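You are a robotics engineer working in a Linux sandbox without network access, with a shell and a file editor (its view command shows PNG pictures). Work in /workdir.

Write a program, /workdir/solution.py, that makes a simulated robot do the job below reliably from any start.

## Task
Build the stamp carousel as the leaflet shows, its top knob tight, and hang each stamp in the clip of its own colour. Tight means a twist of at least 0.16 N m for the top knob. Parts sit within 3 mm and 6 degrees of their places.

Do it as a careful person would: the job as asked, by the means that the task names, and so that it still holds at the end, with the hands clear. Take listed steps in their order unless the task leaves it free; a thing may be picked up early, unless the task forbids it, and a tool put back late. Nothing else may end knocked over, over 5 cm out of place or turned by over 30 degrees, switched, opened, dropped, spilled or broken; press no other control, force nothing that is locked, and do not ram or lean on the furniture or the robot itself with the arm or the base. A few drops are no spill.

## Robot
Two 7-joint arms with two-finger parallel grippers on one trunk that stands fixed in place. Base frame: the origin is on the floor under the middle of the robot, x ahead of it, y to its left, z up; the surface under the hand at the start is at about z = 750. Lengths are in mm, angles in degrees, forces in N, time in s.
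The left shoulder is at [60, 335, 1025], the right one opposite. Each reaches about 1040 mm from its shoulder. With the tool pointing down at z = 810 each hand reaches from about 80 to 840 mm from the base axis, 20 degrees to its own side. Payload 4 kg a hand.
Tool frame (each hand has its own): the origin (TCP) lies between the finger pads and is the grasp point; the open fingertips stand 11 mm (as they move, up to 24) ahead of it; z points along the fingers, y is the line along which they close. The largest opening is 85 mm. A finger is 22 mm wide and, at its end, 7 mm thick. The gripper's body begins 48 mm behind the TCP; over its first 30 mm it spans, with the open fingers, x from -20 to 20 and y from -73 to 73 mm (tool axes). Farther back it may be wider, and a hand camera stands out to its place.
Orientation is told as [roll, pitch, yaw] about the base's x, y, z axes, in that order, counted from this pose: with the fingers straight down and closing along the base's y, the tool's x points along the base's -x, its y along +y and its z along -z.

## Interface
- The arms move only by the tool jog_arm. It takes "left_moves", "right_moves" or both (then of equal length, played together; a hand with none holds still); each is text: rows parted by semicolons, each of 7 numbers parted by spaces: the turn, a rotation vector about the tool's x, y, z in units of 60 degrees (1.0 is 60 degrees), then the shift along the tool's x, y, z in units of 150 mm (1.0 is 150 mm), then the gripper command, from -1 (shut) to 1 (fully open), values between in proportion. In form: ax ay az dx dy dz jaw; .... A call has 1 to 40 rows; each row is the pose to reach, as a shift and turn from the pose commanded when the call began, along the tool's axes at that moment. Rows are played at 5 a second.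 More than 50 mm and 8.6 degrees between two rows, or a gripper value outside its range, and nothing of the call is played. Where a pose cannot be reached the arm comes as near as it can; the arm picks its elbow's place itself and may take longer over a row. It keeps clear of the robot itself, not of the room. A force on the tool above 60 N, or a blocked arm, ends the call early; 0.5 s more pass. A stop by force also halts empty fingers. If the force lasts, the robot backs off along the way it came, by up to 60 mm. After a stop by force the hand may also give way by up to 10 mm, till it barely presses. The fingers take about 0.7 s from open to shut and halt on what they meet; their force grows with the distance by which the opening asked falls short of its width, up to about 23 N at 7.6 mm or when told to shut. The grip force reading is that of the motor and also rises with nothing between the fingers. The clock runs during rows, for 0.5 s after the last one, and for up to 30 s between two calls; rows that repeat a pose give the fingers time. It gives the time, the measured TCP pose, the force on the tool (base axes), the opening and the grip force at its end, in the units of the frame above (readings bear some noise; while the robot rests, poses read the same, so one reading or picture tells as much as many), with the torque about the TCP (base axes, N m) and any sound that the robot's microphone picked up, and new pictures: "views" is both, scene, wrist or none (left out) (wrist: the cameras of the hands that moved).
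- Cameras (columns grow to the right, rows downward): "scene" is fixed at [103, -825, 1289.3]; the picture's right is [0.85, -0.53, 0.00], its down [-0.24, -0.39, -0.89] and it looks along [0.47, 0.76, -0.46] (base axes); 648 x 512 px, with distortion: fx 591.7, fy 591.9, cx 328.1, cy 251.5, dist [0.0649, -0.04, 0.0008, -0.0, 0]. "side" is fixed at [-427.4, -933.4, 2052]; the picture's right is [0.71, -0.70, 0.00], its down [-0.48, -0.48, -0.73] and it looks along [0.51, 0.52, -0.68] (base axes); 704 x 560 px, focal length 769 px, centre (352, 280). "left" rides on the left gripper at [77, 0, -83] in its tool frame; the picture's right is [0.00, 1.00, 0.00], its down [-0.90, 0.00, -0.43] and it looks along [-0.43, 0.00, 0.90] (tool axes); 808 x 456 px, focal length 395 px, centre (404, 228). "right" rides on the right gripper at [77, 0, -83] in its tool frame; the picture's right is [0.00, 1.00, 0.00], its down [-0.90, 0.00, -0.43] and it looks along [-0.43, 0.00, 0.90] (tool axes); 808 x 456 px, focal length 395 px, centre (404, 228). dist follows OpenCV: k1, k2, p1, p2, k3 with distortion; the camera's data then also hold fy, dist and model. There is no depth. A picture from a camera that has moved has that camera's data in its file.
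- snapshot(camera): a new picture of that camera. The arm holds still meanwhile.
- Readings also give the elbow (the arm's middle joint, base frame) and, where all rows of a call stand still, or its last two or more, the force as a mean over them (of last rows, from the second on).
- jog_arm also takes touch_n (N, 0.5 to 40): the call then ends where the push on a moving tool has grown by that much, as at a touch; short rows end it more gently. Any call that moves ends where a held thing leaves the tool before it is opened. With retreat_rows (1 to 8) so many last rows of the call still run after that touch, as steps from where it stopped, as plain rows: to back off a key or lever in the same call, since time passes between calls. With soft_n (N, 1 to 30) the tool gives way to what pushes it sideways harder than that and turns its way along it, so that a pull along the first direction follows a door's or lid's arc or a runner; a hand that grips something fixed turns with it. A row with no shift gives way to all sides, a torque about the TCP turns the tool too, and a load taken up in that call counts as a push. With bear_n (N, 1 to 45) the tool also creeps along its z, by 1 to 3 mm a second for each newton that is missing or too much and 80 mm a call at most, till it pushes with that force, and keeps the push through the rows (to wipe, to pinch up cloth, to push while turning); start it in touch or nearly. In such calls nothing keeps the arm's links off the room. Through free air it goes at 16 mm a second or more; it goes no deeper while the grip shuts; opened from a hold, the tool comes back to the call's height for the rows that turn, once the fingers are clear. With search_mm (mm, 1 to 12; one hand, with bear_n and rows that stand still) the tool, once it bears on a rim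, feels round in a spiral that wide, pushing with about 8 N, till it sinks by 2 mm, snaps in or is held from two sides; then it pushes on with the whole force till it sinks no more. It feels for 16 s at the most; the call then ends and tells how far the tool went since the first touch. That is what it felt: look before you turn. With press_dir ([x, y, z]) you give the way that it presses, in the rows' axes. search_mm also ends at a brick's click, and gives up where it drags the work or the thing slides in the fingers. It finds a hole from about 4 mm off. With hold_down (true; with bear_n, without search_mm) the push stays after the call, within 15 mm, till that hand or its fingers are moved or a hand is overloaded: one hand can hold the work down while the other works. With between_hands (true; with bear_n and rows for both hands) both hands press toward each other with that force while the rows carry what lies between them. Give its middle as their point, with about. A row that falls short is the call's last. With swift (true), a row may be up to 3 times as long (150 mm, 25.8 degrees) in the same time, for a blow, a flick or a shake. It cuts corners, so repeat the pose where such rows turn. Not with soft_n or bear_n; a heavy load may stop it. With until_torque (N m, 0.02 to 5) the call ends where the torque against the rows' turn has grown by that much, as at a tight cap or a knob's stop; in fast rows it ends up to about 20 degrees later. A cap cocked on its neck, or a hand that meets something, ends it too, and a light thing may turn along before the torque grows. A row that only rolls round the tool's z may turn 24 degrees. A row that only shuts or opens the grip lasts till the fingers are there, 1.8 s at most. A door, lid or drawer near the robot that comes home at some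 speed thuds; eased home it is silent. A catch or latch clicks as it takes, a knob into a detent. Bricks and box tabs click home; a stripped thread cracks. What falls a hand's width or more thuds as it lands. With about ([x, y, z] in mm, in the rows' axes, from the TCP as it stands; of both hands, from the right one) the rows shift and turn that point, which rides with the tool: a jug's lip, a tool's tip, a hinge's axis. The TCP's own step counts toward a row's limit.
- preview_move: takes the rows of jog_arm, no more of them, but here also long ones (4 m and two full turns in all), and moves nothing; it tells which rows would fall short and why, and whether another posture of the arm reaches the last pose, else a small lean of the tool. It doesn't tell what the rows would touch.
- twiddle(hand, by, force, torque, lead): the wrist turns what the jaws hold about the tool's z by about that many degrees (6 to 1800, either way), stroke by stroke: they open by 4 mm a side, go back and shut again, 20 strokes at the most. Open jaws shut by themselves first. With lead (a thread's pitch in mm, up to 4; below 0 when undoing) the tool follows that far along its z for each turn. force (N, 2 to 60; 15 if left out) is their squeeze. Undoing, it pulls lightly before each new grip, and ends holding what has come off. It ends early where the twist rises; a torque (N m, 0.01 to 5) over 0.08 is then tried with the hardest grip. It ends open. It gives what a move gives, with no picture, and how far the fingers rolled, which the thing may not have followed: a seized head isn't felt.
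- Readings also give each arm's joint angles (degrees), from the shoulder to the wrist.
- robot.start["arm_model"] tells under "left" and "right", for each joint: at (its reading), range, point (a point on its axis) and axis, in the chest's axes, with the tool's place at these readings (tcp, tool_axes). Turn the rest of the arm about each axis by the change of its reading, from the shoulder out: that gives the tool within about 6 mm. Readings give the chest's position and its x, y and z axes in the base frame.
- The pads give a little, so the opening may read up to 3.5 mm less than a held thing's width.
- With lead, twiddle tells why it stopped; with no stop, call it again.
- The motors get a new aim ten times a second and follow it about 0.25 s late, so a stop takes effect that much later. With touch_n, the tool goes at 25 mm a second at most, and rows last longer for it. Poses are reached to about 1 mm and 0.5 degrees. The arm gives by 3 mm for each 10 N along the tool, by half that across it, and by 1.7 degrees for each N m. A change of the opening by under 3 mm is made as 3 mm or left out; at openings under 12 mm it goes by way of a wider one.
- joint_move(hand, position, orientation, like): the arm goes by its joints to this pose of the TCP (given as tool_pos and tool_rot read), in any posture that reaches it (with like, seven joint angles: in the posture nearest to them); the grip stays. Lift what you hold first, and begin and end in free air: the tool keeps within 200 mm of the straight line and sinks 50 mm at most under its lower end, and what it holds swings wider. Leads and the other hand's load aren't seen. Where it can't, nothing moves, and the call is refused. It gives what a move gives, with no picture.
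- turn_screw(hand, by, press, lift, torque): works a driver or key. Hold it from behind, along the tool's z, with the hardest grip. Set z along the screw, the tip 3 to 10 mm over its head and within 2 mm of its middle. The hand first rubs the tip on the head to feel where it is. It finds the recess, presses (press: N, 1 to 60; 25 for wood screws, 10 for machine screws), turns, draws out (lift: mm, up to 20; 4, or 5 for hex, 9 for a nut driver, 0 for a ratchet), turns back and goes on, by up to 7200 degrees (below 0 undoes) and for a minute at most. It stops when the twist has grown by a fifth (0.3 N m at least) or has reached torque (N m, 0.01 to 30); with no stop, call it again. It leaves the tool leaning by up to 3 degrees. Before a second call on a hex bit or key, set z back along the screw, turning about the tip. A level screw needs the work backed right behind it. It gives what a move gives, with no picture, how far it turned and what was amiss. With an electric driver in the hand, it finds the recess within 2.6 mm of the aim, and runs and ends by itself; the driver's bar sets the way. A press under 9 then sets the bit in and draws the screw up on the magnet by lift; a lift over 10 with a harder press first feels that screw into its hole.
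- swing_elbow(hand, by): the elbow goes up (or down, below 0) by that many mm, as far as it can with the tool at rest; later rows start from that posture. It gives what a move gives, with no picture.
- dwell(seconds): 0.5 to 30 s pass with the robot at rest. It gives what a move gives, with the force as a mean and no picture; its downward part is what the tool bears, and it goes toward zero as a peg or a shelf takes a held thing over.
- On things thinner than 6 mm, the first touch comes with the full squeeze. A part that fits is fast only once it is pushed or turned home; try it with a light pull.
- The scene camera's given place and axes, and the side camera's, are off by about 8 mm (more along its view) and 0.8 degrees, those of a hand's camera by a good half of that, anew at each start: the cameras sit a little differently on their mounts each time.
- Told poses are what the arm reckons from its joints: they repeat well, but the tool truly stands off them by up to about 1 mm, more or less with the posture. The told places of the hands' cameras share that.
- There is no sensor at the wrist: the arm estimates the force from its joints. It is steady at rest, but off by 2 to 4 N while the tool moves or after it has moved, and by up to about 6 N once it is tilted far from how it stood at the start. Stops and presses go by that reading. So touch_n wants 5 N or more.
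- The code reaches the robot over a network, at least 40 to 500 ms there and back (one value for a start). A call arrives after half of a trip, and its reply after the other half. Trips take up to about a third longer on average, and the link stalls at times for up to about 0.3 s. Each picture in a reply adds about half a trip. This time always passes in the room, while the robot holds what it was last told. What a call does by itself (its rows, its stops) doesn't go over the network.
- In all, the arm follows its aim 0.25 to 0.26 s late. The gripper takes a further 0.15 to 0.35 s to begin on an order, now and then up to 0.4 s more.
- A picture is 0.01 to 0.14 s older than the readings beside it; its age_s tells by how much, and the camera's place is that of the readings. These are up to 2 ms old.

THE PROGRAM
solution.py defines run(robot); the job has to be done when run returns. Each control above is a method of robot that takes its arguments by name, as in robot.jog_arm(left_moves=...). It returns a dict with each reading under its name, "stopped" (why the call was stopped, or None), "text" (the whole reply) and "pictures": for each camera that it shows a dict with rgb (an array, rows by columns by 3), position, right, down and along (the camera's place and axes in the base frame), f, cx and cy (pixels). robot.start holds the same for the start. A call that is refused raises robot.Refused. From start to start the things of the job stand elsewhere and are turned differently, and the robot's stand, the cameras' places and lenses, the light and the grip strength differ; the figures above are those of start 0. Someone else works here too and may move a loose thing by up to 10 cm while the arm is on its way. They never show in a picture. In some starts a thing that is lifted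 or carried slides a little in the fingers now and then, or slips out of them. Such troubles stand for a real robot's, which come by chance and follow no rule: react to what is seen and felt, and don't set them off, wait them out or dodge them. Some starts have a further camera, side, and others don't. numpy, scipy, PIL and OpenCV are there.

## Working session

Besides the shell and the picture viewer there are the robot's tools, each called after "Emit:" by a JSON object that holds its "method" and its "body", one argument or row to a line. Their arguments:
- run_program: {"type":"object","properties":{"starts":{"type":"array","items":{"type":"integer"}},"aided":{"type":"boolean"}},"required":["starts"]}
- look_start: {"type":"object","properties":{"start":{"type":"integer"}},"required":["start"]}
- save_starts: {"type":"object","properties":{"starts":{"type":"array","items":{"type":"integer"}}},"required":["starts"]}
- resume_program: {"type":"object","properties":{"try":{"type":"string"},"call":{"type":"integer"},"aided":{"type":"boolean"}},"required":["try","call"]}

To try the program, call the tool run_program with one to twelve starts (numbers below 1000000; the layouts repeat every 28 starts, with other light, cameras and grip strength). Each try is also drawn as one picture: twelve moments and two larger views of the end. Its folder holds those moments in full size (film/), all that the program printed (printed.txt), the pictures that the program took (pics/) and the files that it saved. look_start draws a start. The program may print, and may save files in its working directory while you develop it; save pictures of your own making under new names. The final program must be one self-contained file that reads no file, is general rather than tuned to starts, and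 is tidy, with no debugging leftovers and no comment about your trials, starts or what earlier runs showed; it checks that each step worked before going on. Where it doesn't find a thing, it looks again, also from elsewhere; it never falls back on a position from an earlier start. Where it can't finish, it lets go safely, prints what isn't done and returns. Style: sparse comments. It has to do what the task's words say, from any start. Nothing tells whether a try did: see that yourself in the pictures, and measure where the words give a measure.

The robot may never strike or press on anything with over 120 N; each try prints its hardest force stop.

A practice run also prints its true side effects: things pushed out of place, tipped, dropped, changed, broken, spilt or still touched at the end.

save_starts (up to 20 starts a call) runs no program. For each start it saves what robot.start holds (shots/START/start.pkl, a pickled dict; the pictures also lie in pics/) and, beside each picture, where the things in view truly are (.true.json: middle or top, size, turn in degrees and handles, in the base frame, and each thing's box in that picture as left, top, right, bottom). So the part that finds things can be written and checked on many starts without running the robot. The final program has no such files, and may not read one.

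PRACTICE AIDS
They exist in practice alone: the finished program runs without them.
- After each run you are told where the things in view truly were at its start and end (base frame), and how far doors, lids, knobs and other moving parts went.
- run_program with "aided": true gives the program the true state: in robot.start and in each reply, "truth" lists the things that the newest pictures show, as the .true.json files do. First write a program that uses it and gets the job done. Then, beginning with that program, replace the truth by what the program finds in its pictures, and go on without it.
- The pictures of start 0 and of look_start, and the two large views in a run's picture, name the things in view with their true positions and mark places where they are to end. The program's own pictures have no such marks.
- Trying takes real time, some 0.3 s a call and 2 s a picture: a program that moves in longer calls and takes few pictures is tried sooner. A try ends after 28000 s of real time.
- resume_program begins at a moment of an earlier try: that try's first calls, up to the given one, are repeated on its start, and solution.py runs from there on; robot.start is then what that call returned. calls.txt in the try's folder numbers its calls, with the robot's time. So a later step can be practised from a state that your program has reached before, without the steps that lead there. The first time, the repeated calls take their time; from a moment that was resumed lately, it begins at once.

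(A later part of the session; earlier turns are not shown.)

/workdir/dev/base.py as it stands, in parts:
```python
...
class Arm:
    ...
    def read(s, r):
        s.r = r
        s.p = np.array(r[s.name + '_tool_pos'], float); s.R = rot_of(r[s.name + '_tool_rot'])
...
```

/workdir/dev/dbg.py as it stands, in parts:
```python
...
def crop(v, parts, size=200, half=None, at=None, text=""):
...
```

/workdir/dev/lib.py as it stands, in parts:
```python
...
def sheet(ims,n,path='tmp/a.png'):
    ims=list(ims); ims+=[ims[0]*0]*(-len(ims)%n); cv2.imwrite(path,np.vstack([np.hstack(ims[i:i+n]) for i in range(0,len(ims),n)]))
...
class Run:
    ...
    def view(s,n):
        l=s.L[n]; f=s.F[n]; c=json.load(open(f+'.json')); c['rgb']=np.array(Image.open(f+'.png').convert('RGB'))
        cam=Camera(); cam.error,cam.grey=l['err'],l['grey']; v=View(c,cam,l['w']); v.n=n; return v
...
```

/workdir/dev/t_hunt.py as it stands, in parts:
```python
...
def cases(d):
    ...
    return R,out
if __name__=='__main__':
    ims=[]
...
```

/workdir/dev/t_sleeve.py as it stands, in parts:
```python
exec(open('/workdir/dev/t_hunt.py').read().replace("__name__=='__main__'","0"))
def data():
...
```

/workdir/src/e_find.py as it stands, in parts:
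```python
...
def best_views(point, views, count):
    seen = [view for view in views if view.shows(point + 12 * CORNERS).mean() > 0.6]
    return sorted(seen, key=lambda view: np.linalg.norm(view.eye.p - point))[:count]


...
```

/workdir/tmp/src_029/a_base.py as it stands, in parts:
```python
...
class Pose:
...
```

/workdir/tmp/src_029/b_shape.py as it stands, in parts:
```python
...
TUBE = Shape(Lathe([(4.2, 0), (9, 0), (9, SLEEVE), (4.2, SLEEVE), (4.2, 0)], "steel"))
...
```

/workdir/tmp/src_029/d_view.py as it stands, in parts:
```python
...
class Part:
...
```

```bash
cd /workdir && for s in 61 62; do echo "--- $s"; grep -E '^(!!|INJ d|    found|    doubted|== (pick.*(PINCH|lean [1-9][0-9])|drag))' runs/031_start$s/log.txt | awk 'NR>13' | grep -v 'test drop'| cut -c1-170 | uniq -c | head -70; done; tail -n +55 tmp/mc1.txt | cut -c1-600; tail -n +46 tmp/mc2.txt | cut -c1-600
```

```text
--- 61
      1     found purple stamp [ 263.2 -504.3  761.8] lean 92 yaw -2 0.84 label 0.00 [(37, [263.0, -503.0, 762.0], 92)]
      1 == pick yellow stamp left lean 12 tilt -34 cam -0  [244.8 240.2 784.3]
      1 == pick red stamp left lean 88 tilt 58 cam -113  [234.6  36.2 761.8]
      3 !! put_down: the left hand found no way there
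      1 !! approach: the way for the red stamp has changed
      1 INJ drop red stamp [502.8  38.4 844.8]
      1     found red stamp [504.5  37.6 778.9] lean 0 yaw 139 0.80 label 0.35 [(231, [505.0, 38.0, 780.0], 0)]
      1 INJ drop second sleeve [442.4 -33.7 962.4]
      1     found second sleeve [ 450.5 -123.   758.2] lean 90 yaw -56 0.83 label 0.00 [(297, [450.0, -123.0, 758.0], 90)]
      1 == pick second sleeve right lean 90 tilt -45 cam 137  [ 450.5 -123.   758.9]
      1 INJ drop knob [429.3 -45.4 950.4]
      1     found knob [255.8 -60.3 762.9] lean 65 yaw -86 0.75 label 0.00 [(396, [256.0, -60.0, 764.0], 69)]
      1 == pick knob left lean 65 tilt 34 cam -172  [255.8 -60.3 764.2]
      1 INJ drop teal stamp [442.8 -95.2 916.3]
      1     found teal stamp [ 425.9 -135.1  762. ] lean 93 yaw 47 0.86 label 0.00 [(473, [426.0, -135.0, 762.0], 91)]
      1 == pick teal stamp right lean 93 tilt 45 cam -43  [ 425.9 -135.1  762.1]
      1 INJ drop pink stamp [446.2  39.1 928.1]
      1     found pink stamp [478.8 168.9 768.7] lean 92 yaw -112 0.81 label 0.00 [(541, [479.0, 169.0, 770.0], 91)]
      1 == pick pink stamp left lean 92 tilt -90 cam -22  [478.8 168.9 769.9]
      1 == pick pink stamp left lean 92 tilt 45 cam -162  [475.  165.3 769.9]
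      1 INJ drop orange stamp [380.3 -28.9 904. ]
      1     found orange stamp [316.6 -31.1 761.7] lean 92 yaw -98 0.80 label 0.00 [(629, [316.0, -31.0, 762.0], 91)]
      1 == pick orange stamp right lean 92 tilt 58 cam 172  [316.6 -31.1 761.9]
      1 == pick purple stamp right lean 92 tilt 45 cam -92  [ 263.2 -504.3  761.9]
      1 INJ drop purple stamp [508.2 -33.7 900.9]
      1     found purple stamp [574.2 -36.8 761.5] lean 92 yaw 84 0.83 label 0.00 [(721, [574.0, -37.0, 762.0], 91)]
      1 == drag cpu 136 wall 2460
      1 == pick purple stamp right lean 92 tilt 92 cam -0 PINCH [574.2 -36.8 761.8]
      1     found purple stamp [ 529.1 -114.8  761.3] lean 92 yaw 85 0.83 label 0.00 [(742, [529.0, -115.0, 762.0], 92)]
      1 == pick purple stamp right lean 92 tilt -58 cam 175  [ 529.1 -114.8  762. ]
      1     found red stamp [498.8  82.  767.3] lean 84 yaw -125 0.80 label 20.00 [(835, [499.0, 82.0, 769.0], 84)]
      1 == pick red stamp left lean 84 tilt 45 cam 147  [498.8  82.  768.7]
--- 62
      1 == pick first sleeve left lean 90 tilt 65 cam 12  [301.8 235.1 759.9]
      1 INJ drop red stamp [365.4  35.7 831.6]
      1     found red stamp [365.5  36.5 779. ] lean 0 yaw -108 0.78 label 0.29 [(137, [366.0, 36.0, 780.0], 0)]
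      1 == pick blue stamp left lean 87 tilt 90 cam 79  [372.2 373.4 761.7]
      1 == pick blue stamp left lean 87 tilt 45 cam -82  [504.5 315.8 769.6]
      1 INJ drop second sleeve [431.7  11.4 961.1]
      1     found second sleeve NOT [(282, [366.0, 20.0, 758.0], 90)]
      1     found second sleeve NOT [(294, [366.0, 20.0, 758.0], 90)]
      1     found second sleeve NOT [(308, [366.0, 20.0, 758.0], 90)]
      1     found second sleeve NOT [(314, [366.0, 20.0, 758.0], 90)]
      1     found second sleeve NOT [(321, [366.0, 20.0, 758.0], 90)]
      1     found second sleeve NOT [(328, [366.0, 20.0, 758.0], 90)]
      1     found second sleeve NOT [(335, [366.0, 20.0, 758.0], 90)]
      1     found second sleeve NOT [(353, [366.0, 20.0, 758.0], 90)]
      1     found second sleeve NOT [(365, [366.0, 20.0, 758.0], 90)]
      1     found second sleeve [365.5  20.8 757.5] lean 90 yaw 2 0.59 label 0.00 [(378, [366.0, 20.0, 758.0], 90)]
      1 == drag cpu 111 wall 1347
      1 == pick second sleeve left lean 90 tilt -65 cam 45 PINCH [365.5  20.8 758.9]
      1     found second sleeve [320.5  98.8 758.9] lean 90 yaw 64 0.76 label 0.00 [(400, [320.0, 99.0, 758.0], 90)]
      1 == pick second sleeve left lean 90 tilt 45 cam -131  [320.5  98.8 758.9]
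      1     found second sleeve [410.1 158.7 783.4] lean 0 yaw -2 0.74 label 0.00 [(428, [410.0, 159.0, 784.0], 0)]
      1 INJ drop knob [455.4   5.9 950.5]
      1     found knob [ 528.6 -248.3  772.1] lean 66 yaw 178 0.69 label 0.00 [(495, [529.0, -249.0, 771.0], 67)]
      1 == pick knob right lean 66 tilt -34 cam -92  [ 528.6 -248.3  772.1]
      1 INJ drop purple stamp [421.   67.7 915.9]
      1     found purple stamp [362.6 112.8 765.9] lean 78 yaw 145 0.79 label 0.00 [(582, [363.0, 113.0, 767.0], 78)]
      1 == pick purple stamp left lean 78 tilt 45 cam 54  [362.6 112.8 766.8]
      1     found purple stamp NOT [(610, [476.0, 187.0, 783.0], 0)]
      1     found purple stamp [475.9 187.  783. ] lean 0 yaw -8 0.67 label 0.00 [(622, [476.0, 187.0, 783.0], 0)]
      1 !! approach: the way for the purple stamp has changed
      1 INJ drop pink stamp [388.5 -22.9 909.2]
      1     found pink stamp [307.8 -78.8 761.8] lean 92 yaw -123 0.86 label 0.00 [(691, [308.0, -79.0, 762.0], 91)]
      1 == pick pink stamp right lean 92 tilt 58 cam 147  [307.8 -78.8 761.9]
      1 INJ drop teal stamp [509.3  39.3 921.8]
      1     found teal stamp [533.7  50.  762.3] lean 92 yaw 28 0.79 label 0.00 [(761, [534.0, 50.0, 762.0], 91)]
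      1 == pick teal stamp left lean 92 tilt 58 cam 20  [533.7  50.  762.3]
      1 == pick orange stamp right lean 92 tilt 58 cam 115  [ 357.8 -137.3  762.3]
      1 INJ drop orange stamp [478.4 -51.3 921.5]
      1     found orange stamp NOT [(852, [517.0, -119.0, 775.0], 180)]
      1     found orange stamp [ 517.2 -118.   775.6] lean 180 yaw -61 0.82 label 0.00 [(864, [517.0, -119.0, 775.0], 180)]
      1 == pick orange stamp right lean 180 tilt -125 cam 134  [ 517.2 -118.   775.6]
      1 == pick orange stamp right lean 93 tilt -90 cam -116  [ 488.5 -149.4  763.9]
      1 == pick orange stamp right lean 92 tilt 58 cam -127  [ 504.8 -224.8  770.1]
18 4 23s ok 26 ('gree', 6) {'the left hand found no way there': 1} firs/r t0, larg/l t0, yell/l t0, blue/l t0, red /l L13 t-34, red /l t0, gree/r L87 t90, MOVED, gree/r L87 t90, gree/l L90 t58, SLIP(green  r165 L93), gree/l L93 t90, gree/l L90 t58, SLIP(green  r192 L0), gree/r t0, seco/l t0, smal/r t0, knob/r t0, teal/r t0, pink/r t0, purp/r t0, oran/r L92 t-115, oran/r L90 t45, SLIP(orange r229 L89), oran/r L89 t58, oran/r t0
20 4 22s ok 31 ('firs', 5)  
21 4 19s ok 22 ('yell', 3)  
22 4 15s ok 21 ('yell', 3)  
23 4 22s ok 24 ('oran', 4)  
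24 4 15s ok 19 ('red ', 3)  
25 4 29s ok 32 ('gree', 5)  
26 4 15s ok 21 ('oran', 3)  
27 4 29s ok 30 ('gree', 8)  red /l L87 t-90, firs/r t0, larg/l t0, blue/l t0, MOVED, blue/l t0, yell/l t0, gree/l L87 t-115, gree/l L90 t45, gree/l t0, SLIP(green  r183 L93), gree/l L93 t90, gree/l L90 t58, gree/l t0, SLIP(green  r106 L93), DRAG gree/l L93 t103, gree/l L93 t58, gree/l t0, red /l L90 t58, SLIP(red st r176 L0), red /l t0, seco/l t0, smal/r t0, knob/r t0, pink/r t0, purp/r t0, oran/r t0, teal/r L92 t-90, teal/r L90 t-58, teal/r t0
```

```bash
cd /workdir && export OMP_NUM_THREADS=1 OPENBLAS_NUM_THREADS=1 && cat > tmp/t2.py <<'E'
exec(open('/workdir/dev/t_hunt.py').read().replace("__name__=='__main__'","0"))
ims=[]
for d,idx in ('031_start80',(0,4,12,14,24)),('031_start62',(0,9)),('031_start64',(0,)):
    R,C=cases(d); C=[c for c in C if c[0]=='second sleeve']; print(d,[(i,c[1][0],len(c[1]),c[3]) for i,c in enumerate(C)])
    for i in idx:
        name,ns,truth,was=C[min(i,len(C)-1)]; V=[R.view(n) for n in ns]
        ims+=([crop(v,[Part('x',TUBE,(),Pose((0,0,0)))],260,48,at=truth) for v in best_views(truth,V,3)]+[np.zeros((260,260,3),np.uint8)]*3)[:3]
sheet(ims,6)
E
python tmp/t2.py
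```

```text
031_start80 [(0, 340, 3, False), (1, 346, 6, True), (2, 358, 3, True), (3, 364, 3, True), (4, 386, 3, False), (5, 392, 6, False), (6, 406, 6, False), (7, 418, 3, False), (8, 425, 3, False), (9, 432, 3, False), (10, 439, 3, False), (11, 453, 3, True), (12, 471, 3, True), (13, 489, 3, True), (14, 508, 3, True), (15, 527, 3, False), (16, 533, 6, False), (17, 547, 6, False), (18, 559, 3, False), (19, 566, 3, False), (20, 573, 3, False), (21, 580, 3, False), (22, 594, 3, True), (23, 612, 3, True), (24, 631, 3, True), (25, 650, 3, True), (26, 668, 3, True)]
031_start62 [(0, 279, 3, False), (1, 285, 6, False), (2, 299, 6, False), (3, 311, 3, False), (4, 318, 3, False), (5, 325, 3, False), (6, 332, 3, False), (7, 350, 3, False), (8, 356, 6, False), (9, 369, 6, True), (10, 397, 3, True), (11, 425, 3, True)]
031_start64 [(0, 258, 3, False), (1, 264, 6, False), (2, 278, 6, False), (3, 291, 3, False), (4, 297, 3, False), (5, 304, 3, False), (6, 310, 3, False), (7, 331, 3, False), (8, 337, 6, False), (9, 350, 6, False), (10, 363, 3, False), (11, 369, 3, False), (12, 376, 3, False), (13, 382, 3, False), (14, 395, 3, False), (15, 401, 6, False), (16, 414, 6, False), (17, 427, 3, False), (18, 433, 3, False), (19, 440, 3, False), (20, 446, 3, False), (21, 467, 3, False), (22, 473, 6, False), (23, 486, 6, False), (24, 499, 3, False), (25, 505, 3, False), (26, 512, 3, False), (27, 519, 3, False)]
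```

View /workdir/tmp/a.png

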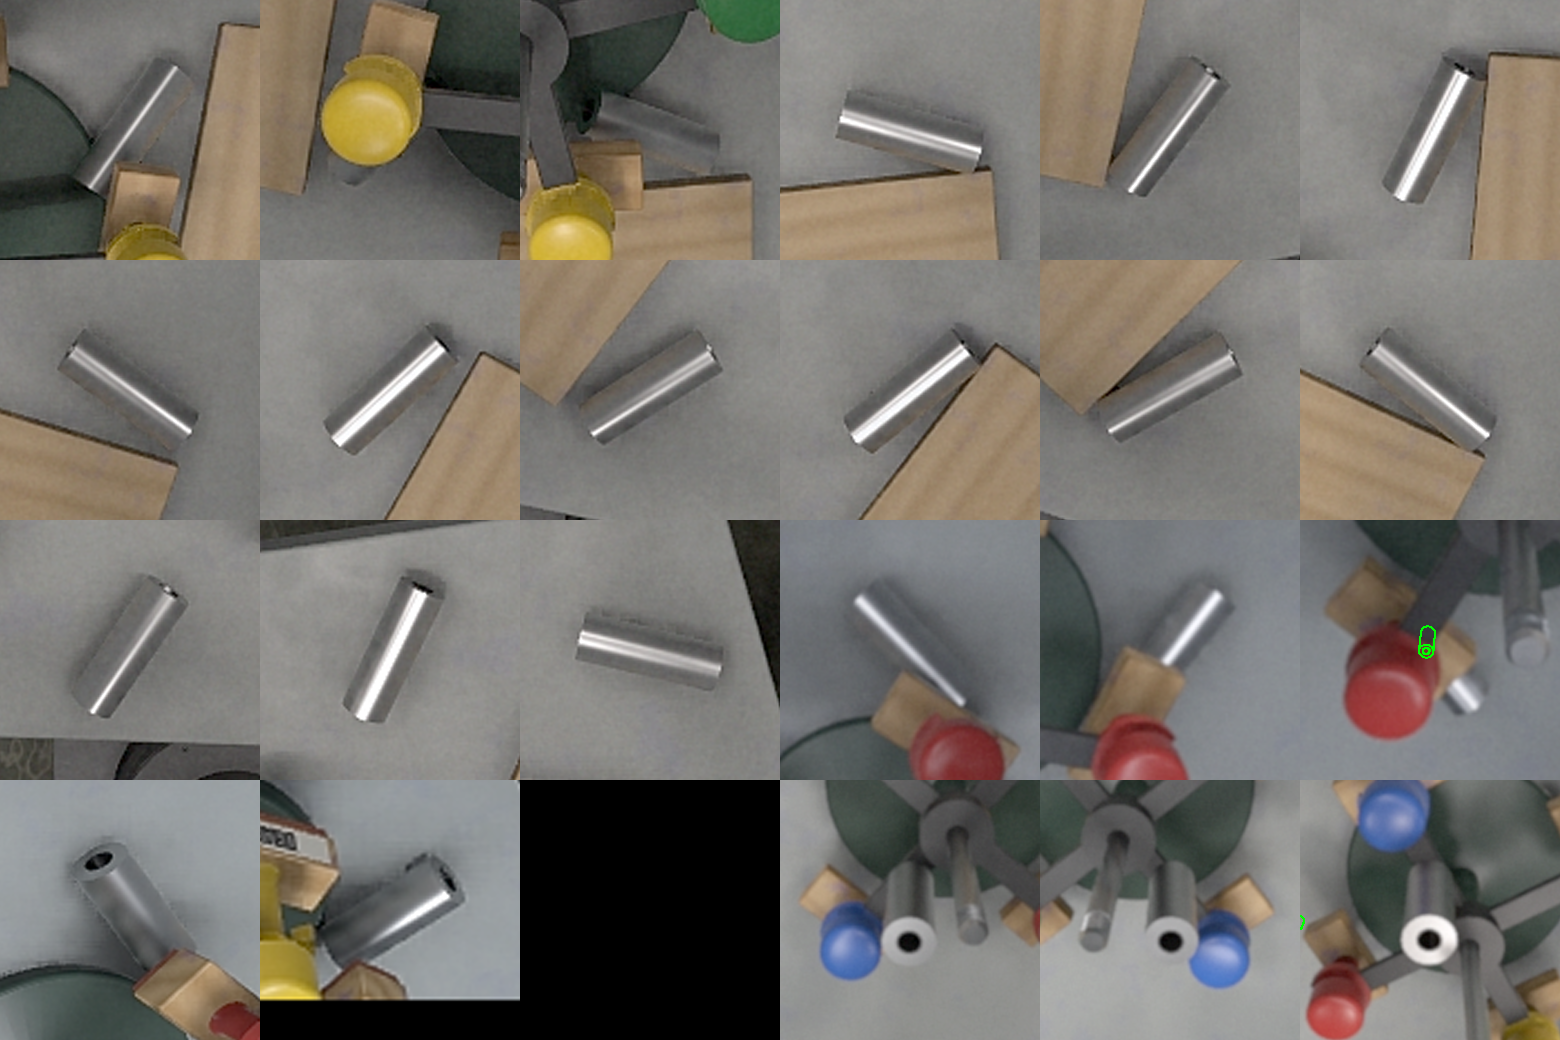

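```bash
cd /workdir; ls; wc -l src/*.py; cat dev/build.sh; ls -d */ | head -50
```

```text
all_truth.txt
dev
log.txt
pics
runs
shots
solution.py
src
start0
tmp
   126 src/a_base.py
   176 src/b_shape.py
    71 src/c_chain.py
   252 src/d_view.py
   370 src/e_find.py
   343 src/f_scene.py
   306 src/g_watch.py
   276 src/h_plan.py
   405 src/i_job.py
  2325 total
#!/bin/bash
cd /workdir; cat src/[a-y]_*.py "$@" > solution.py; python -c "compile(open('solution.py').read(),'s','exec')"
dev/
pics/
runs/
shots/
src/
start0/
tmp/
```

```bash
cd /workdir; cat src/e_find.py
```

```text
class Plan:
    """Pictures laid flat on a level plane over the table, 2 mm a cell."""

    cell = 2.0

    def __init__(self, views, front=100, back=880):
        self.views, self.corner = views, np.array([front, -720.0])
        self.cells = round((back - front) / self.cell), 700

    def layers(self, images, height):
        ends = np.float32([[0, 0], [9, 0], [9, 9], [0, 9]])
        for view, image in zip(self.views, images):
            below = (view.eye.p[:2] - self.corner) / self.cell + ends
            pixels = view.eye.local(np.c_[self.corner + self.cell * below, np.full(4, height)])
            frame = np.array([[view.focal, 0, view.middle[0]], [0, view.focal, view.middle[1]], [0, 0, 1]])
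            H = np.linalg.lstsq(np.c_[below[:, ::-1], np.ones(4)], pixels @ frame.T, rcond=None)[0].T
            flat, seen = (cv2.warpPerspective(m, H, self.cells[::-1], flags=cv2.INTER_LINEAR | cv2.WARP_INVERSE_MAP)
                          for m in (image, view.free))
            depth = np.add.outer(H[2, 1] * np.arange(self.cells[0]), H[2, 0] * np.arange(self.cells[1])) + H[2, 2]
            yield flat.astype(np.float32), (seen * (depth > 40) * np.clip((620 - depth) / 250, 0, 1)).astype(np.float32)

    def vote(self, layers):
        total, count = 0, 0.35
        for flat, seen in layers:
            total, count = total + flat * seen, count + seen
        return total / count

    def paint(self, name, height):
        return self.vote(self.layers([view.paint(name) for view in self.views], height)) / 255

    def brightness(self, height):
        return self.layers([view.image[..., 1] for view in self.views], height)

    def dark_spots(self, height, radius, ring):
        """High where a dark disc has a brighter ring all round it."""
        n = round(ring / self.cell)
        kernel = (abs(np.hypot(*np.mgrid[-n:n + 1, -n:n + 1]) - ring / self.cell) < 0.5).astype(np.uint8)
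        layers = []
        for flat, seen in self.brightness(height):
            middle = cv2.GaussianBlur(flat, (0, 0), radius / self.cell / 2)
            like = np.clip(1 - (middle + 8) / (cv2.erode(flat, kernel) + 8), 0, 0.6)
            layers.append((like, cv2.erode(seen, kernel)))
        return self.vote(layers)

    def blur(self, image, width):
        return cv2.GaussianBlur(image, (0, 0), width / self.cell)

    def index(self, points):
        cell = np.clip(np.rint((points[..., :2] - self.corner) / self.cell), 0, np.array(self.cells) - 1).astype(int)
        return cell[..., 0], cell[..., 1]

    def places(self):
        return self.corner + self.cell * np.moveaxis(np.indices(self.cells), 0, -1)

    def peaks(self, stack, count, apart, least):
        """The best cells of a stack of maps: value, layer and place."""
        stack, places, found = np.array(stack), self.places(), []
        best, layer = stack.max(0), stack.argmax(0)
        for _ in range(count):
            i = np.unravel_index(best.argmax(), best.shape)
            if best[i] < least:
                break
            found.append((best[i], layer[i], places[i]))
            best[np.linalg.norm(places - places[i], axis=-1) < apart] = -9
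        return found


def balance_colours(views):
    spots = grid(np.arange(300, 640, 6.0), np.arange(-420, 420, 6.0), [TABLE])
    colours = np.vstack([view.pick(view.image, view.pixels(spots[view.shows(spots)])) for view in views]) + 1
    tint, grey = colours / colours.mean(1, keepdims=True), np.ones(3)
    for spread in (0.16, 0.08, 0.04):
        plain = (abs(tint - grey).max(1) < spread) & (colours.mean(1) > 50)
        grey = np.median(tint[plain], 0)
    views[0].camera.grey = (grey * np.median(colours[plain])).astype(np.float32)
    for view in views:
        view.maps = {key: m for key, m in view.maps.items() if key == "edges"}


def best_views(point, views, count):
    seen = [view for view in views if view.shows(point + 12 * CORNERS).mean() > 0.6]
    return sorted(seen, key=lambda view: np.linalg.norm(view.eye.p - point))[:count]


def paint_groups(part):
    """The part's colours, each with its weight and its points. Wood tells little, since the boards are of wood too."""
    names = {str(k): colour for k, colour in enumerate(part.colours)} | {"wood": "wood", "black": "black"}
    groups = [(colour, np.flatnonzero(part.shape.paints == key)) for key, colour in names.items()]
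    return [(colour, 0.3 if colour == "wood" else 1, i) for colour, i in groups if len(i)]


def gleam(sleeve, view):
    """How clearly a bright streak runs along the sleeve from end to end and no farther, 0 to 1."""
    angles = np.radians(heading(sleeve.pose.local(view.eye.p)) + np.arange(-60, 61, 8))
    lines = 9 * np.c_[np.cos(angles), np.sin(angles), 0 * angles][:, None] + np.outer((-4, 3, 14, 26, 38, 49, 56), UP)
    light = np.log(view.pick(view.image, view.pixels(sleeve.pose(lines))).min(-1) + 25)
    measures = (light[4:-4], np.median(light)), (light[4:-4] - np.maximum(light[:-8], light[8:]), 0)
    streaks = [m[:, 1:-1].min(1) - np.maximum(m[:, ::6].max(1), floor) for m, floor in measures]
    return np.clip(np.concatenate(streaks).max() / 0.25, 0, 1)


def likeness(part, view, others=()):
    """How well the view bears out the part's pose, 0 to 1, and how much of the part it can see."""
    points, tangents, weight, share = outline(part, view, others)
    if share < 0.1:
        return 0.0, 0.0
    points = part.pose(points)
    uv, normal, strength = view.edges(points, tangents @ part.pose.R.T, 3)
    miss = ((view.pixels(points) - uv) * normal).sum(1) / max(1, 200 / view.eye.local(part.centre)[2])
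    scores = [np.average(np.sqrt(strength) * np.exp(-0.5 * miss ** 2), weights=weight)]
    shape, eye, tints = part.shape, part.pose.local(view.eye.p), []
    if shape is TUBE:
        scores[0] += 0.4 * max(0, gleam(part, view) - scores[0])
    for colour, worth, i in paint_groups(part):
        i = i[(shape.normals[i] * unit(eye - shape.skin[i])).sum(1) > 0.3]
        i = i[::len(i) // 60 + 1]
        points = part.pose(shape.skin[i])
        points = points[unhidden(points, view, [part] + in_front(part, view, others))]
        if len(points) > 3:
            tints.append((like_paint(view.colours(points), colour, 0.35).mean(), worth))
    if tints:
        scores.append(np.average([t for t, _ in tints], weights=[w for _, w in tints]))
    return float(np.prod(scores) ** (1 / len(scores))), share


def agreement(part, views, others=()):
    score, share = np.array([likeness(part, view, others) for view in views] + [(0, 0.1)]).T
    return score @ share / share.sum()


def rough_scores(part, places, turns, views, edges):
    """Quick scores of many poses at once, by colours or by edges."""
    shape, total = part.shape, 0
    for view in views:
        eye = np.einsum("nij,ni->nj", turns, view.eye.p - places)
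        ray = unit(eye - shape.centre)

        def placed(points):
            return places[:, None] + points @ turns.transpose(0, 2, 1)

        if edges:
            i = np.random.default_rng(0).permutation(len(shape.points))[:700]
            a, b = ray @ shape.face1[i].T, ray @ shape.face2[i].T
            pose, j = np.nonzero(np.where(shape.sharp[i], np.maximum(a, b) > 0, abs(a + b) < 0.25))
            R, i = turns[pose], i[j]
            points = places[pose] + np.einsum("nij,nj->ni", R, shape.points[i])
            uv, normal = view.normals(points, np.einsum("nij,nj->ni", R, shape.tangents[i]))
            like = view.contrast(uv, normal) * view.pick(view.free, uv)
            total += np.bincount(pose, like * shape.length[i], len(places)) / np.bincount(pose, shape.length[i], len(places))
        groups = [(colour, i) for colour, worth, i in paint_groups(part) if worth == 1]
        for colour, i in groups:
            i = np.random.default_rng(0).permutation(i)[:120 // len(groups)]
            facing = np.clip(ray @ shape.normals[i].T, 0.01, 0.5)
            like = view.pick(view.paint(colour), view.pixels(placed(shape.skin[i]))) / 255
            total += (like * facing).sum(1) / facing.sum(1) / len(groups)
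    return total


def lowest(shape, turns):
    return (turns[:, 2] @ shape.cloud[::3].T).min(1)


def search(part, anchor, spots, turns, views, scene):
    """Tries the part with its anchor at each spot and in each turn. Gives the best score and pose."""
    flat = (abs(turns[:, 2, 2]) > 0.9999).all() or (abs(turns[:, 2, 2]) < 1e-4).all()
    tilt = 0.1 if flat else 10
    low = np.tile(lowest(part.shape, turns), len(spots))
    places = (spots[:, None] - turns @ anchor).reshape(-1, 3)
    turns = np.tile(turns, (len(spots), 1, 1))
    keep = np.flatnonzero(abs(places[:, 2] + low - TABLE - 6) < 12)
    if len(keep) > 700 and part.colours:
        keep = keep[np.argsort(-rough_scores(part, places[keep], turns[keep], views[:3], False))[:700]]
    if len(keep):
        keep = keep[np.argsort(-rough_scores(part, places[keep], turns[keep], views[:4], True))]
    tried, results = [], [(0.0, None)]
    for k in keep:
        trial = part.at(Pose(places[k], turns[k]))
        if all(difference(trial, pose) > 4 for pose in tried):
            tried.append(trial.pose)
            fit([Prior(trial, [5, 5, 4, tilt, tilt, 10])], views, (5, 4), scene.parts)
            read_label(trial, views, scene.parts)
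            fit([Prior(trial, [5, 5, 4, tilt, tilt, 10])], views, (3, 2), scene.parts)
            if scene.clearance(trial) < -1.5:
                trial.pose += -scene.clearance(trial) * UP
                fit([Prior(trial, [5, 5, 0.1, tilt, tilt, 10])], views, (5, 3, 2), scene.parts)
            height = scene.clearance(trial)
            score = agreement(trial, views, scene.parts) - 0.03 * max(0, -2 - height)
            results.append((score + 0.04 * (flat and abs(height) < 2), trial.pose))
            if len(tried) == 3:
                break
    return max(results, key=lambda result: result[0])


def difference(part, pose):
    """How far the part's surface stands out of its shape at another pose."""
    return part.shape.gap(pose.local(part.pose(part.shape.cloud[::9]))).max()


def attitudes(leans, spins, step=12):
    """Turns whose axis leans by those angles, all round, with each of the spins about it."""
    turns = []
    for angle in leans:
        ways = max(1, round(360 * math.sin(math.radians(angle)) / step))
        turns += [turn(angle * toward(360 * k / ways)) @ yawed(spin + 360 * k / ways) for k in range(ways) for spin in spins]
    return np.array(turns)


def around(place, heights, reach=3.0):
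    return np.r_[place, 0] + grid((-reach, 0, reach), (-reach, 0, reach), heights)


def stamp_guesses(part, plan):
    shape = part.shape
    anchor = UP * (shape.head + shape.height) / 2
    half = 180 if shape is LARGE_STAMP else 90
    standing = [attitudes((0,), range(0, half, 6)), attitudes((10, 18), range(0, half, 12), 7)]
    lying = [attitudes((76, 88, 100), range(0, half, 45), 8), attitudes((32, 46, 60, 112, 180), range(0, half, 30), 14)]
    filled = [cv2.morphologyEx(view.paint(part.colours[0]), cv2.MORPH_CLOSE, disc(9)) for view in plan.views]
    peaks = []
    for heights, families in ((np.array([12, 20, 28]), lying), (anchor[2] + np.array([0, 4, 8]), standing)):
        heights = heights + TABLE
        votes = [plan.blur(plan.vote(plan.layers(filled, height)) / 255, 7) for height in heights]
        peaks += [(vote, heights[k], place, families) for vote, k, place in plan.peaks(votes, 3, 20, 0.2)]
    for _, height, place, families in sorted(peaks, key=lambda peak: -peak[0]):
        yield anchor, around(place, height + np.array([-3, 2]), 2.5), families


def disc(radius):
    return cv2.getStructuringElement(cv2.MORPH_ELLIPSE, (2 * radius + 1,) * 2)


def knob_guesses(part, plan):
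    heights = TABLE + np.array([8, 15, 22, 30])
    votes = [plan.blur(plan.paint(part.colours[0], height), 7) for height in heights]
    families = [attitudes((0,), (0,)), attitudes((55, 70, 85), (0,), 15), attitudes((15, 165, 180), (0,), 15)]
    for _, _, place in plan.peaks(votes, 4, 30, 0.25):
        yield part.shape.centre, around(place, TABLE + np.array([14.5, 18.5, 22.5])), families


def wheel_guesses(part, plan):
    """Places where the four colours stand in their order, either way up."""
    headings, steps, peaks = np.arange(0, 360, 8), np.arange(-7.5, 8, 2.5), []
    for height in (12, 26):
        clips = [np.minimum(plan.blur(plan.paint(colour, TABLE + height), 7), 0.2) for colour in part.colours]
        for way_up in np.eye(3), turn([180, 0, 0]):
            arms = np.array([way_up @ toward(90 * k) for k in range(4)]) * (part.shape.reach - 3) / plan.cell
            shifts = [np.rint(-arms @ yawed(angle).T).astype(int)[:, :2] for angle in headings]
            votes = [sum(np.roll(clip, shift, (0, 1)) for clip, shift in zip(clips, four)) for four in shifts]
            peaks += [(vote, headings[k], place, way_up) for vote, k, place in plan.peaks(votes, 2, 30, 0.25)]
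    for _, angle, place, way_up in sorted(peaks, key=lambda peak: -peak[0])[:4]:
        level = attitudes((0,), angle + np.arange(-8, 9, 4)) @ way_up
        tilted = [np.vstack([turn(tilt * toward(a)) @ level[::2] for a in range(0, 360, 30)]) for tilt in (7, 15, 25)]
        yield part.shape.centre, np.r_[place, TABLE] + grid(steps, steps, (8.5, 16.5, 24.5, 32.5)), [level] + tilted


def sleeve_guesses(part, plan):
    heights = TABLE + SLEEVE + np.array([0, BOARD])
    for _, k, place in plan.peaks([plan.dark_spots(height, 3, 6.6) for height in heights], 4, 15, 0.15):
        yield UP * SLEEVE, around(place, heights[k:k + 1], 1.2), [attitudes((0,), (0,)), attitudes((10,), (0,))]
    # A lying sleeve shows a bright streak between darker flanks.
    u, v = np.mgrid[-14:15, -14:15] * plan.cell
    headings, streaks = np.arange(0, 180, 10), []
    layers = list(plan.brightness(TABLE + 17))
    covered = plan.vote((1, seen) for _, seen in layers)
    light = np.log(plan.vote(layers) / (covered + 1e-3) + 40)
    steel = (1 - plan.blur(plan.paint("wood", TABLE + 17), 3)) * cv2.erode(covered, disc(8))
    steel *= np.clip(1 - 3 * plan.blur(plan.paint("cloth", TABLE + 17), 15), 0, 1)
    for angle in headings:
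        c, s, _ = toward(angle)
        strips = [np.exp(-0.5 * ((v * c - u * s - off) / 2) ** 2) * (abs(u * c + v * s) < 22) for off in (-8, 0, 8)]
        left, middle, right = (cv2.filter2D(light, -1, strip / strip.sum()) for strip in strips)
        streaks.append((middle - np.maximum(left, right)) * steel)
    for _, k, place in plan.peaks(streaks, 6, 25, 0.06):
        spots = np.r_[place, TABLE] + grid(np.arange(-7.5, 8, 1.5), np.arange(-4.5, 5, 1.5), [8.7]) @ yawed(headings[k]).T
        for rise, slopes in (0, (90,)), (BOARD, (90,)), (BOARD / 2, (80, 100)):
            turns = [yawed(headings[k] + a) @ turn([0, slope, 0]) for a in range(-6, 7, 3) for slope in slopes]
            yield part.shape.centre, spots + rise * UP, [np.array(turns)]


def find_foot(views):
    plan = Plan(views)
    layers = []
    for flat, seen in plan.brightness(TABLE + 9):
        def mean(inner, outer):
            r = np.hypot(*np.mgrid[-38:39, -38:39]) * plan.cell
            kernel = np.float32((r >= inner) & (r < outer))
            share = cv2.filter2D(seen, -1, kernel / kernel.sum())
            return cv2.filter2D(np.log(flat + 10) * seen, -1, kernel / kernel.sum()) / (share + 1e-3), share
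        (middle, a), (ring, b) = mean(40, 58), mean(62, 74)
        layers.append((ring - middle, a * b * (np.minimum(a, b) > 0.3)))
    results = [(0.0, None)]
    for _, _, place in plan.peaks([plan.vote(layers)], 4, 60, 0.1):
        foot = Part("foot", FOOT, (), Pose([*place, TABLE]))
        fit([Prior(foot, [8, 8, 1, 0.1, 0.1, 0.1])], views, (8, 5, 3, 2))
        results.append((agreement(foot, views), foot.pose))
    return max(results, key=lambda result: result[0])


def find_boards(views):
    plan = Plan(views)
    wood = np.minimum(plan.paint("wood", TABLE + BOARD), 0.6)
    headings, votes = np.arange(-30, 31, 3), []
    u, v = np.mgrid[-90:91, -90:91] * plan.cell
    for angle in headings:
        c, s, _ = toward(angle)
        kernel = np.float32((abs(u * c + v * s) < 135) & (abs(v * c - u * s) < 105))
        votes.append(cv2.filter2D(wood, -1, kernel / kernel.sum()))
    return [Part("board", PLANK, (), Pose([*place, TABLE], yawed(headings[k])))
            for _, k, place in plan.peaks(votes, 2, 230, 0.3)]


GUESSES = {LARGE_STAMP: stamp_guesses, SMALL_STAMP: stamp_guesses, KNOB: knob_guesses, TUBE: sleeve_guesses,
           LARGE_WHEEL: wheel_guesses, SMALL_WHEEL: wheel_guesses}


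def find(part, views, scene):
    """Looks for a loose part in the views, last of all along the leaflets. Gives the best score and pose."""
    best = 0.0, None
    plans = Plan(views, scene.front, scene.back + 30), Plan(views, scene.back - 20, scene.back + 140)
    for anchor, spots, families in (guess for plan in plans for guess in GUESSES[part.shape](part, plan)):
        spot = spots.mean(0)
        near = best_views(spot, views, 5)
        if not near or any(other.shape.gap(other.pose.local(spot)) < 2 for other in scene.parts):
            continue
        for turns in families:
            score, pose = search(part, anchor, spots, turns, near, scene)
            # The leaflets' pictures can mislead, and a single view cannot tell how far off a thing is.
            score -= 0.07 * (spot[0] > scene.back + 30)
            if score > best[0] and not overlaps(part.at(pose), scene.parts):
                if sum(sorted(outline(part.at(pose), view, scene.parts)[3] for view in near)[:-1]) < 0.35:
                    score = min(score, 0.45)
                best = (score, pose) if score > best[0] else best
        if best[0] > 0.64:
            break
    return best


def overlaps(part, others):
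    inner = part.pose(part.shape.skin - 2 * part.shape.normals)[::3]
    return any((other.shape.gap(other.pose.local(inner)) < -0.5).mean() > 0.04
               or np.linalg.norm(other.centre - part.centre) < 12 for other in others
               if np.linalg.norm(other.centre - part.centre) < other.shape.radius + part.shape.radius)


def read_label(stamp, views, others):
    """Turns a large stamp's pose so that its label, pale with dark print, is on the -y side."""
    spots = grid(np.arange(-16, 17, 2.0), [10.2], (7.5, 9.5, 11.5))
    for view in views if stamp.shape is LARGE_STAMP else ():
        ray = stamp.pose.local(view.eye.p)
        face = stamp.pose(spots * (1, np.sign(ray[1]), 1))
        face = face[unhidden(face, view, [stamp] + in_front(stamp, view, others))]
        if len(face) > 25:
            _, saturation, value = view.colours(face).T
            signs = (0.38 - np.median(saturation)) / 0.1, (np.log(value + 0.05).std() - 0.14) / 0.08
            stamp.label -= np.clip(800 * ray[1] / (ray @ ray), -2, 2) ** 3 * np.clip(signs, -1, 1).sum()
    stamp.label = np.clip(stamp.label, -20, 20)
    if stamp.label < 0:
        stamp.pose, stamp.label = spun(stamp.pose, 180), -stamp.label


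LARGE_COLOURS, SMALL_COLOURS = ("red", "yellow", "green", "blue"), ("pink", "orange", "teal", "purple")


def kit():
    return ([Part("large wheel", LARGE_WHEEL, LARGE_COLOURS), Part("small wheel", SMALL_WHEEL, SMALL_COLOURS)]
            + [Part(colour + " stamp", LARGE_STAMP, (colour,)) for colour in LARGE_COLOURS]
            + [Part(colour + " stamp", SMALL_STAMP, (colour,)) for colour in SMALL_COLOURS]
            + [Part("knob", KNOB, ("brass",)), Part("first sleeve", TUBE), Part("second sleeve", TUBE)])
```

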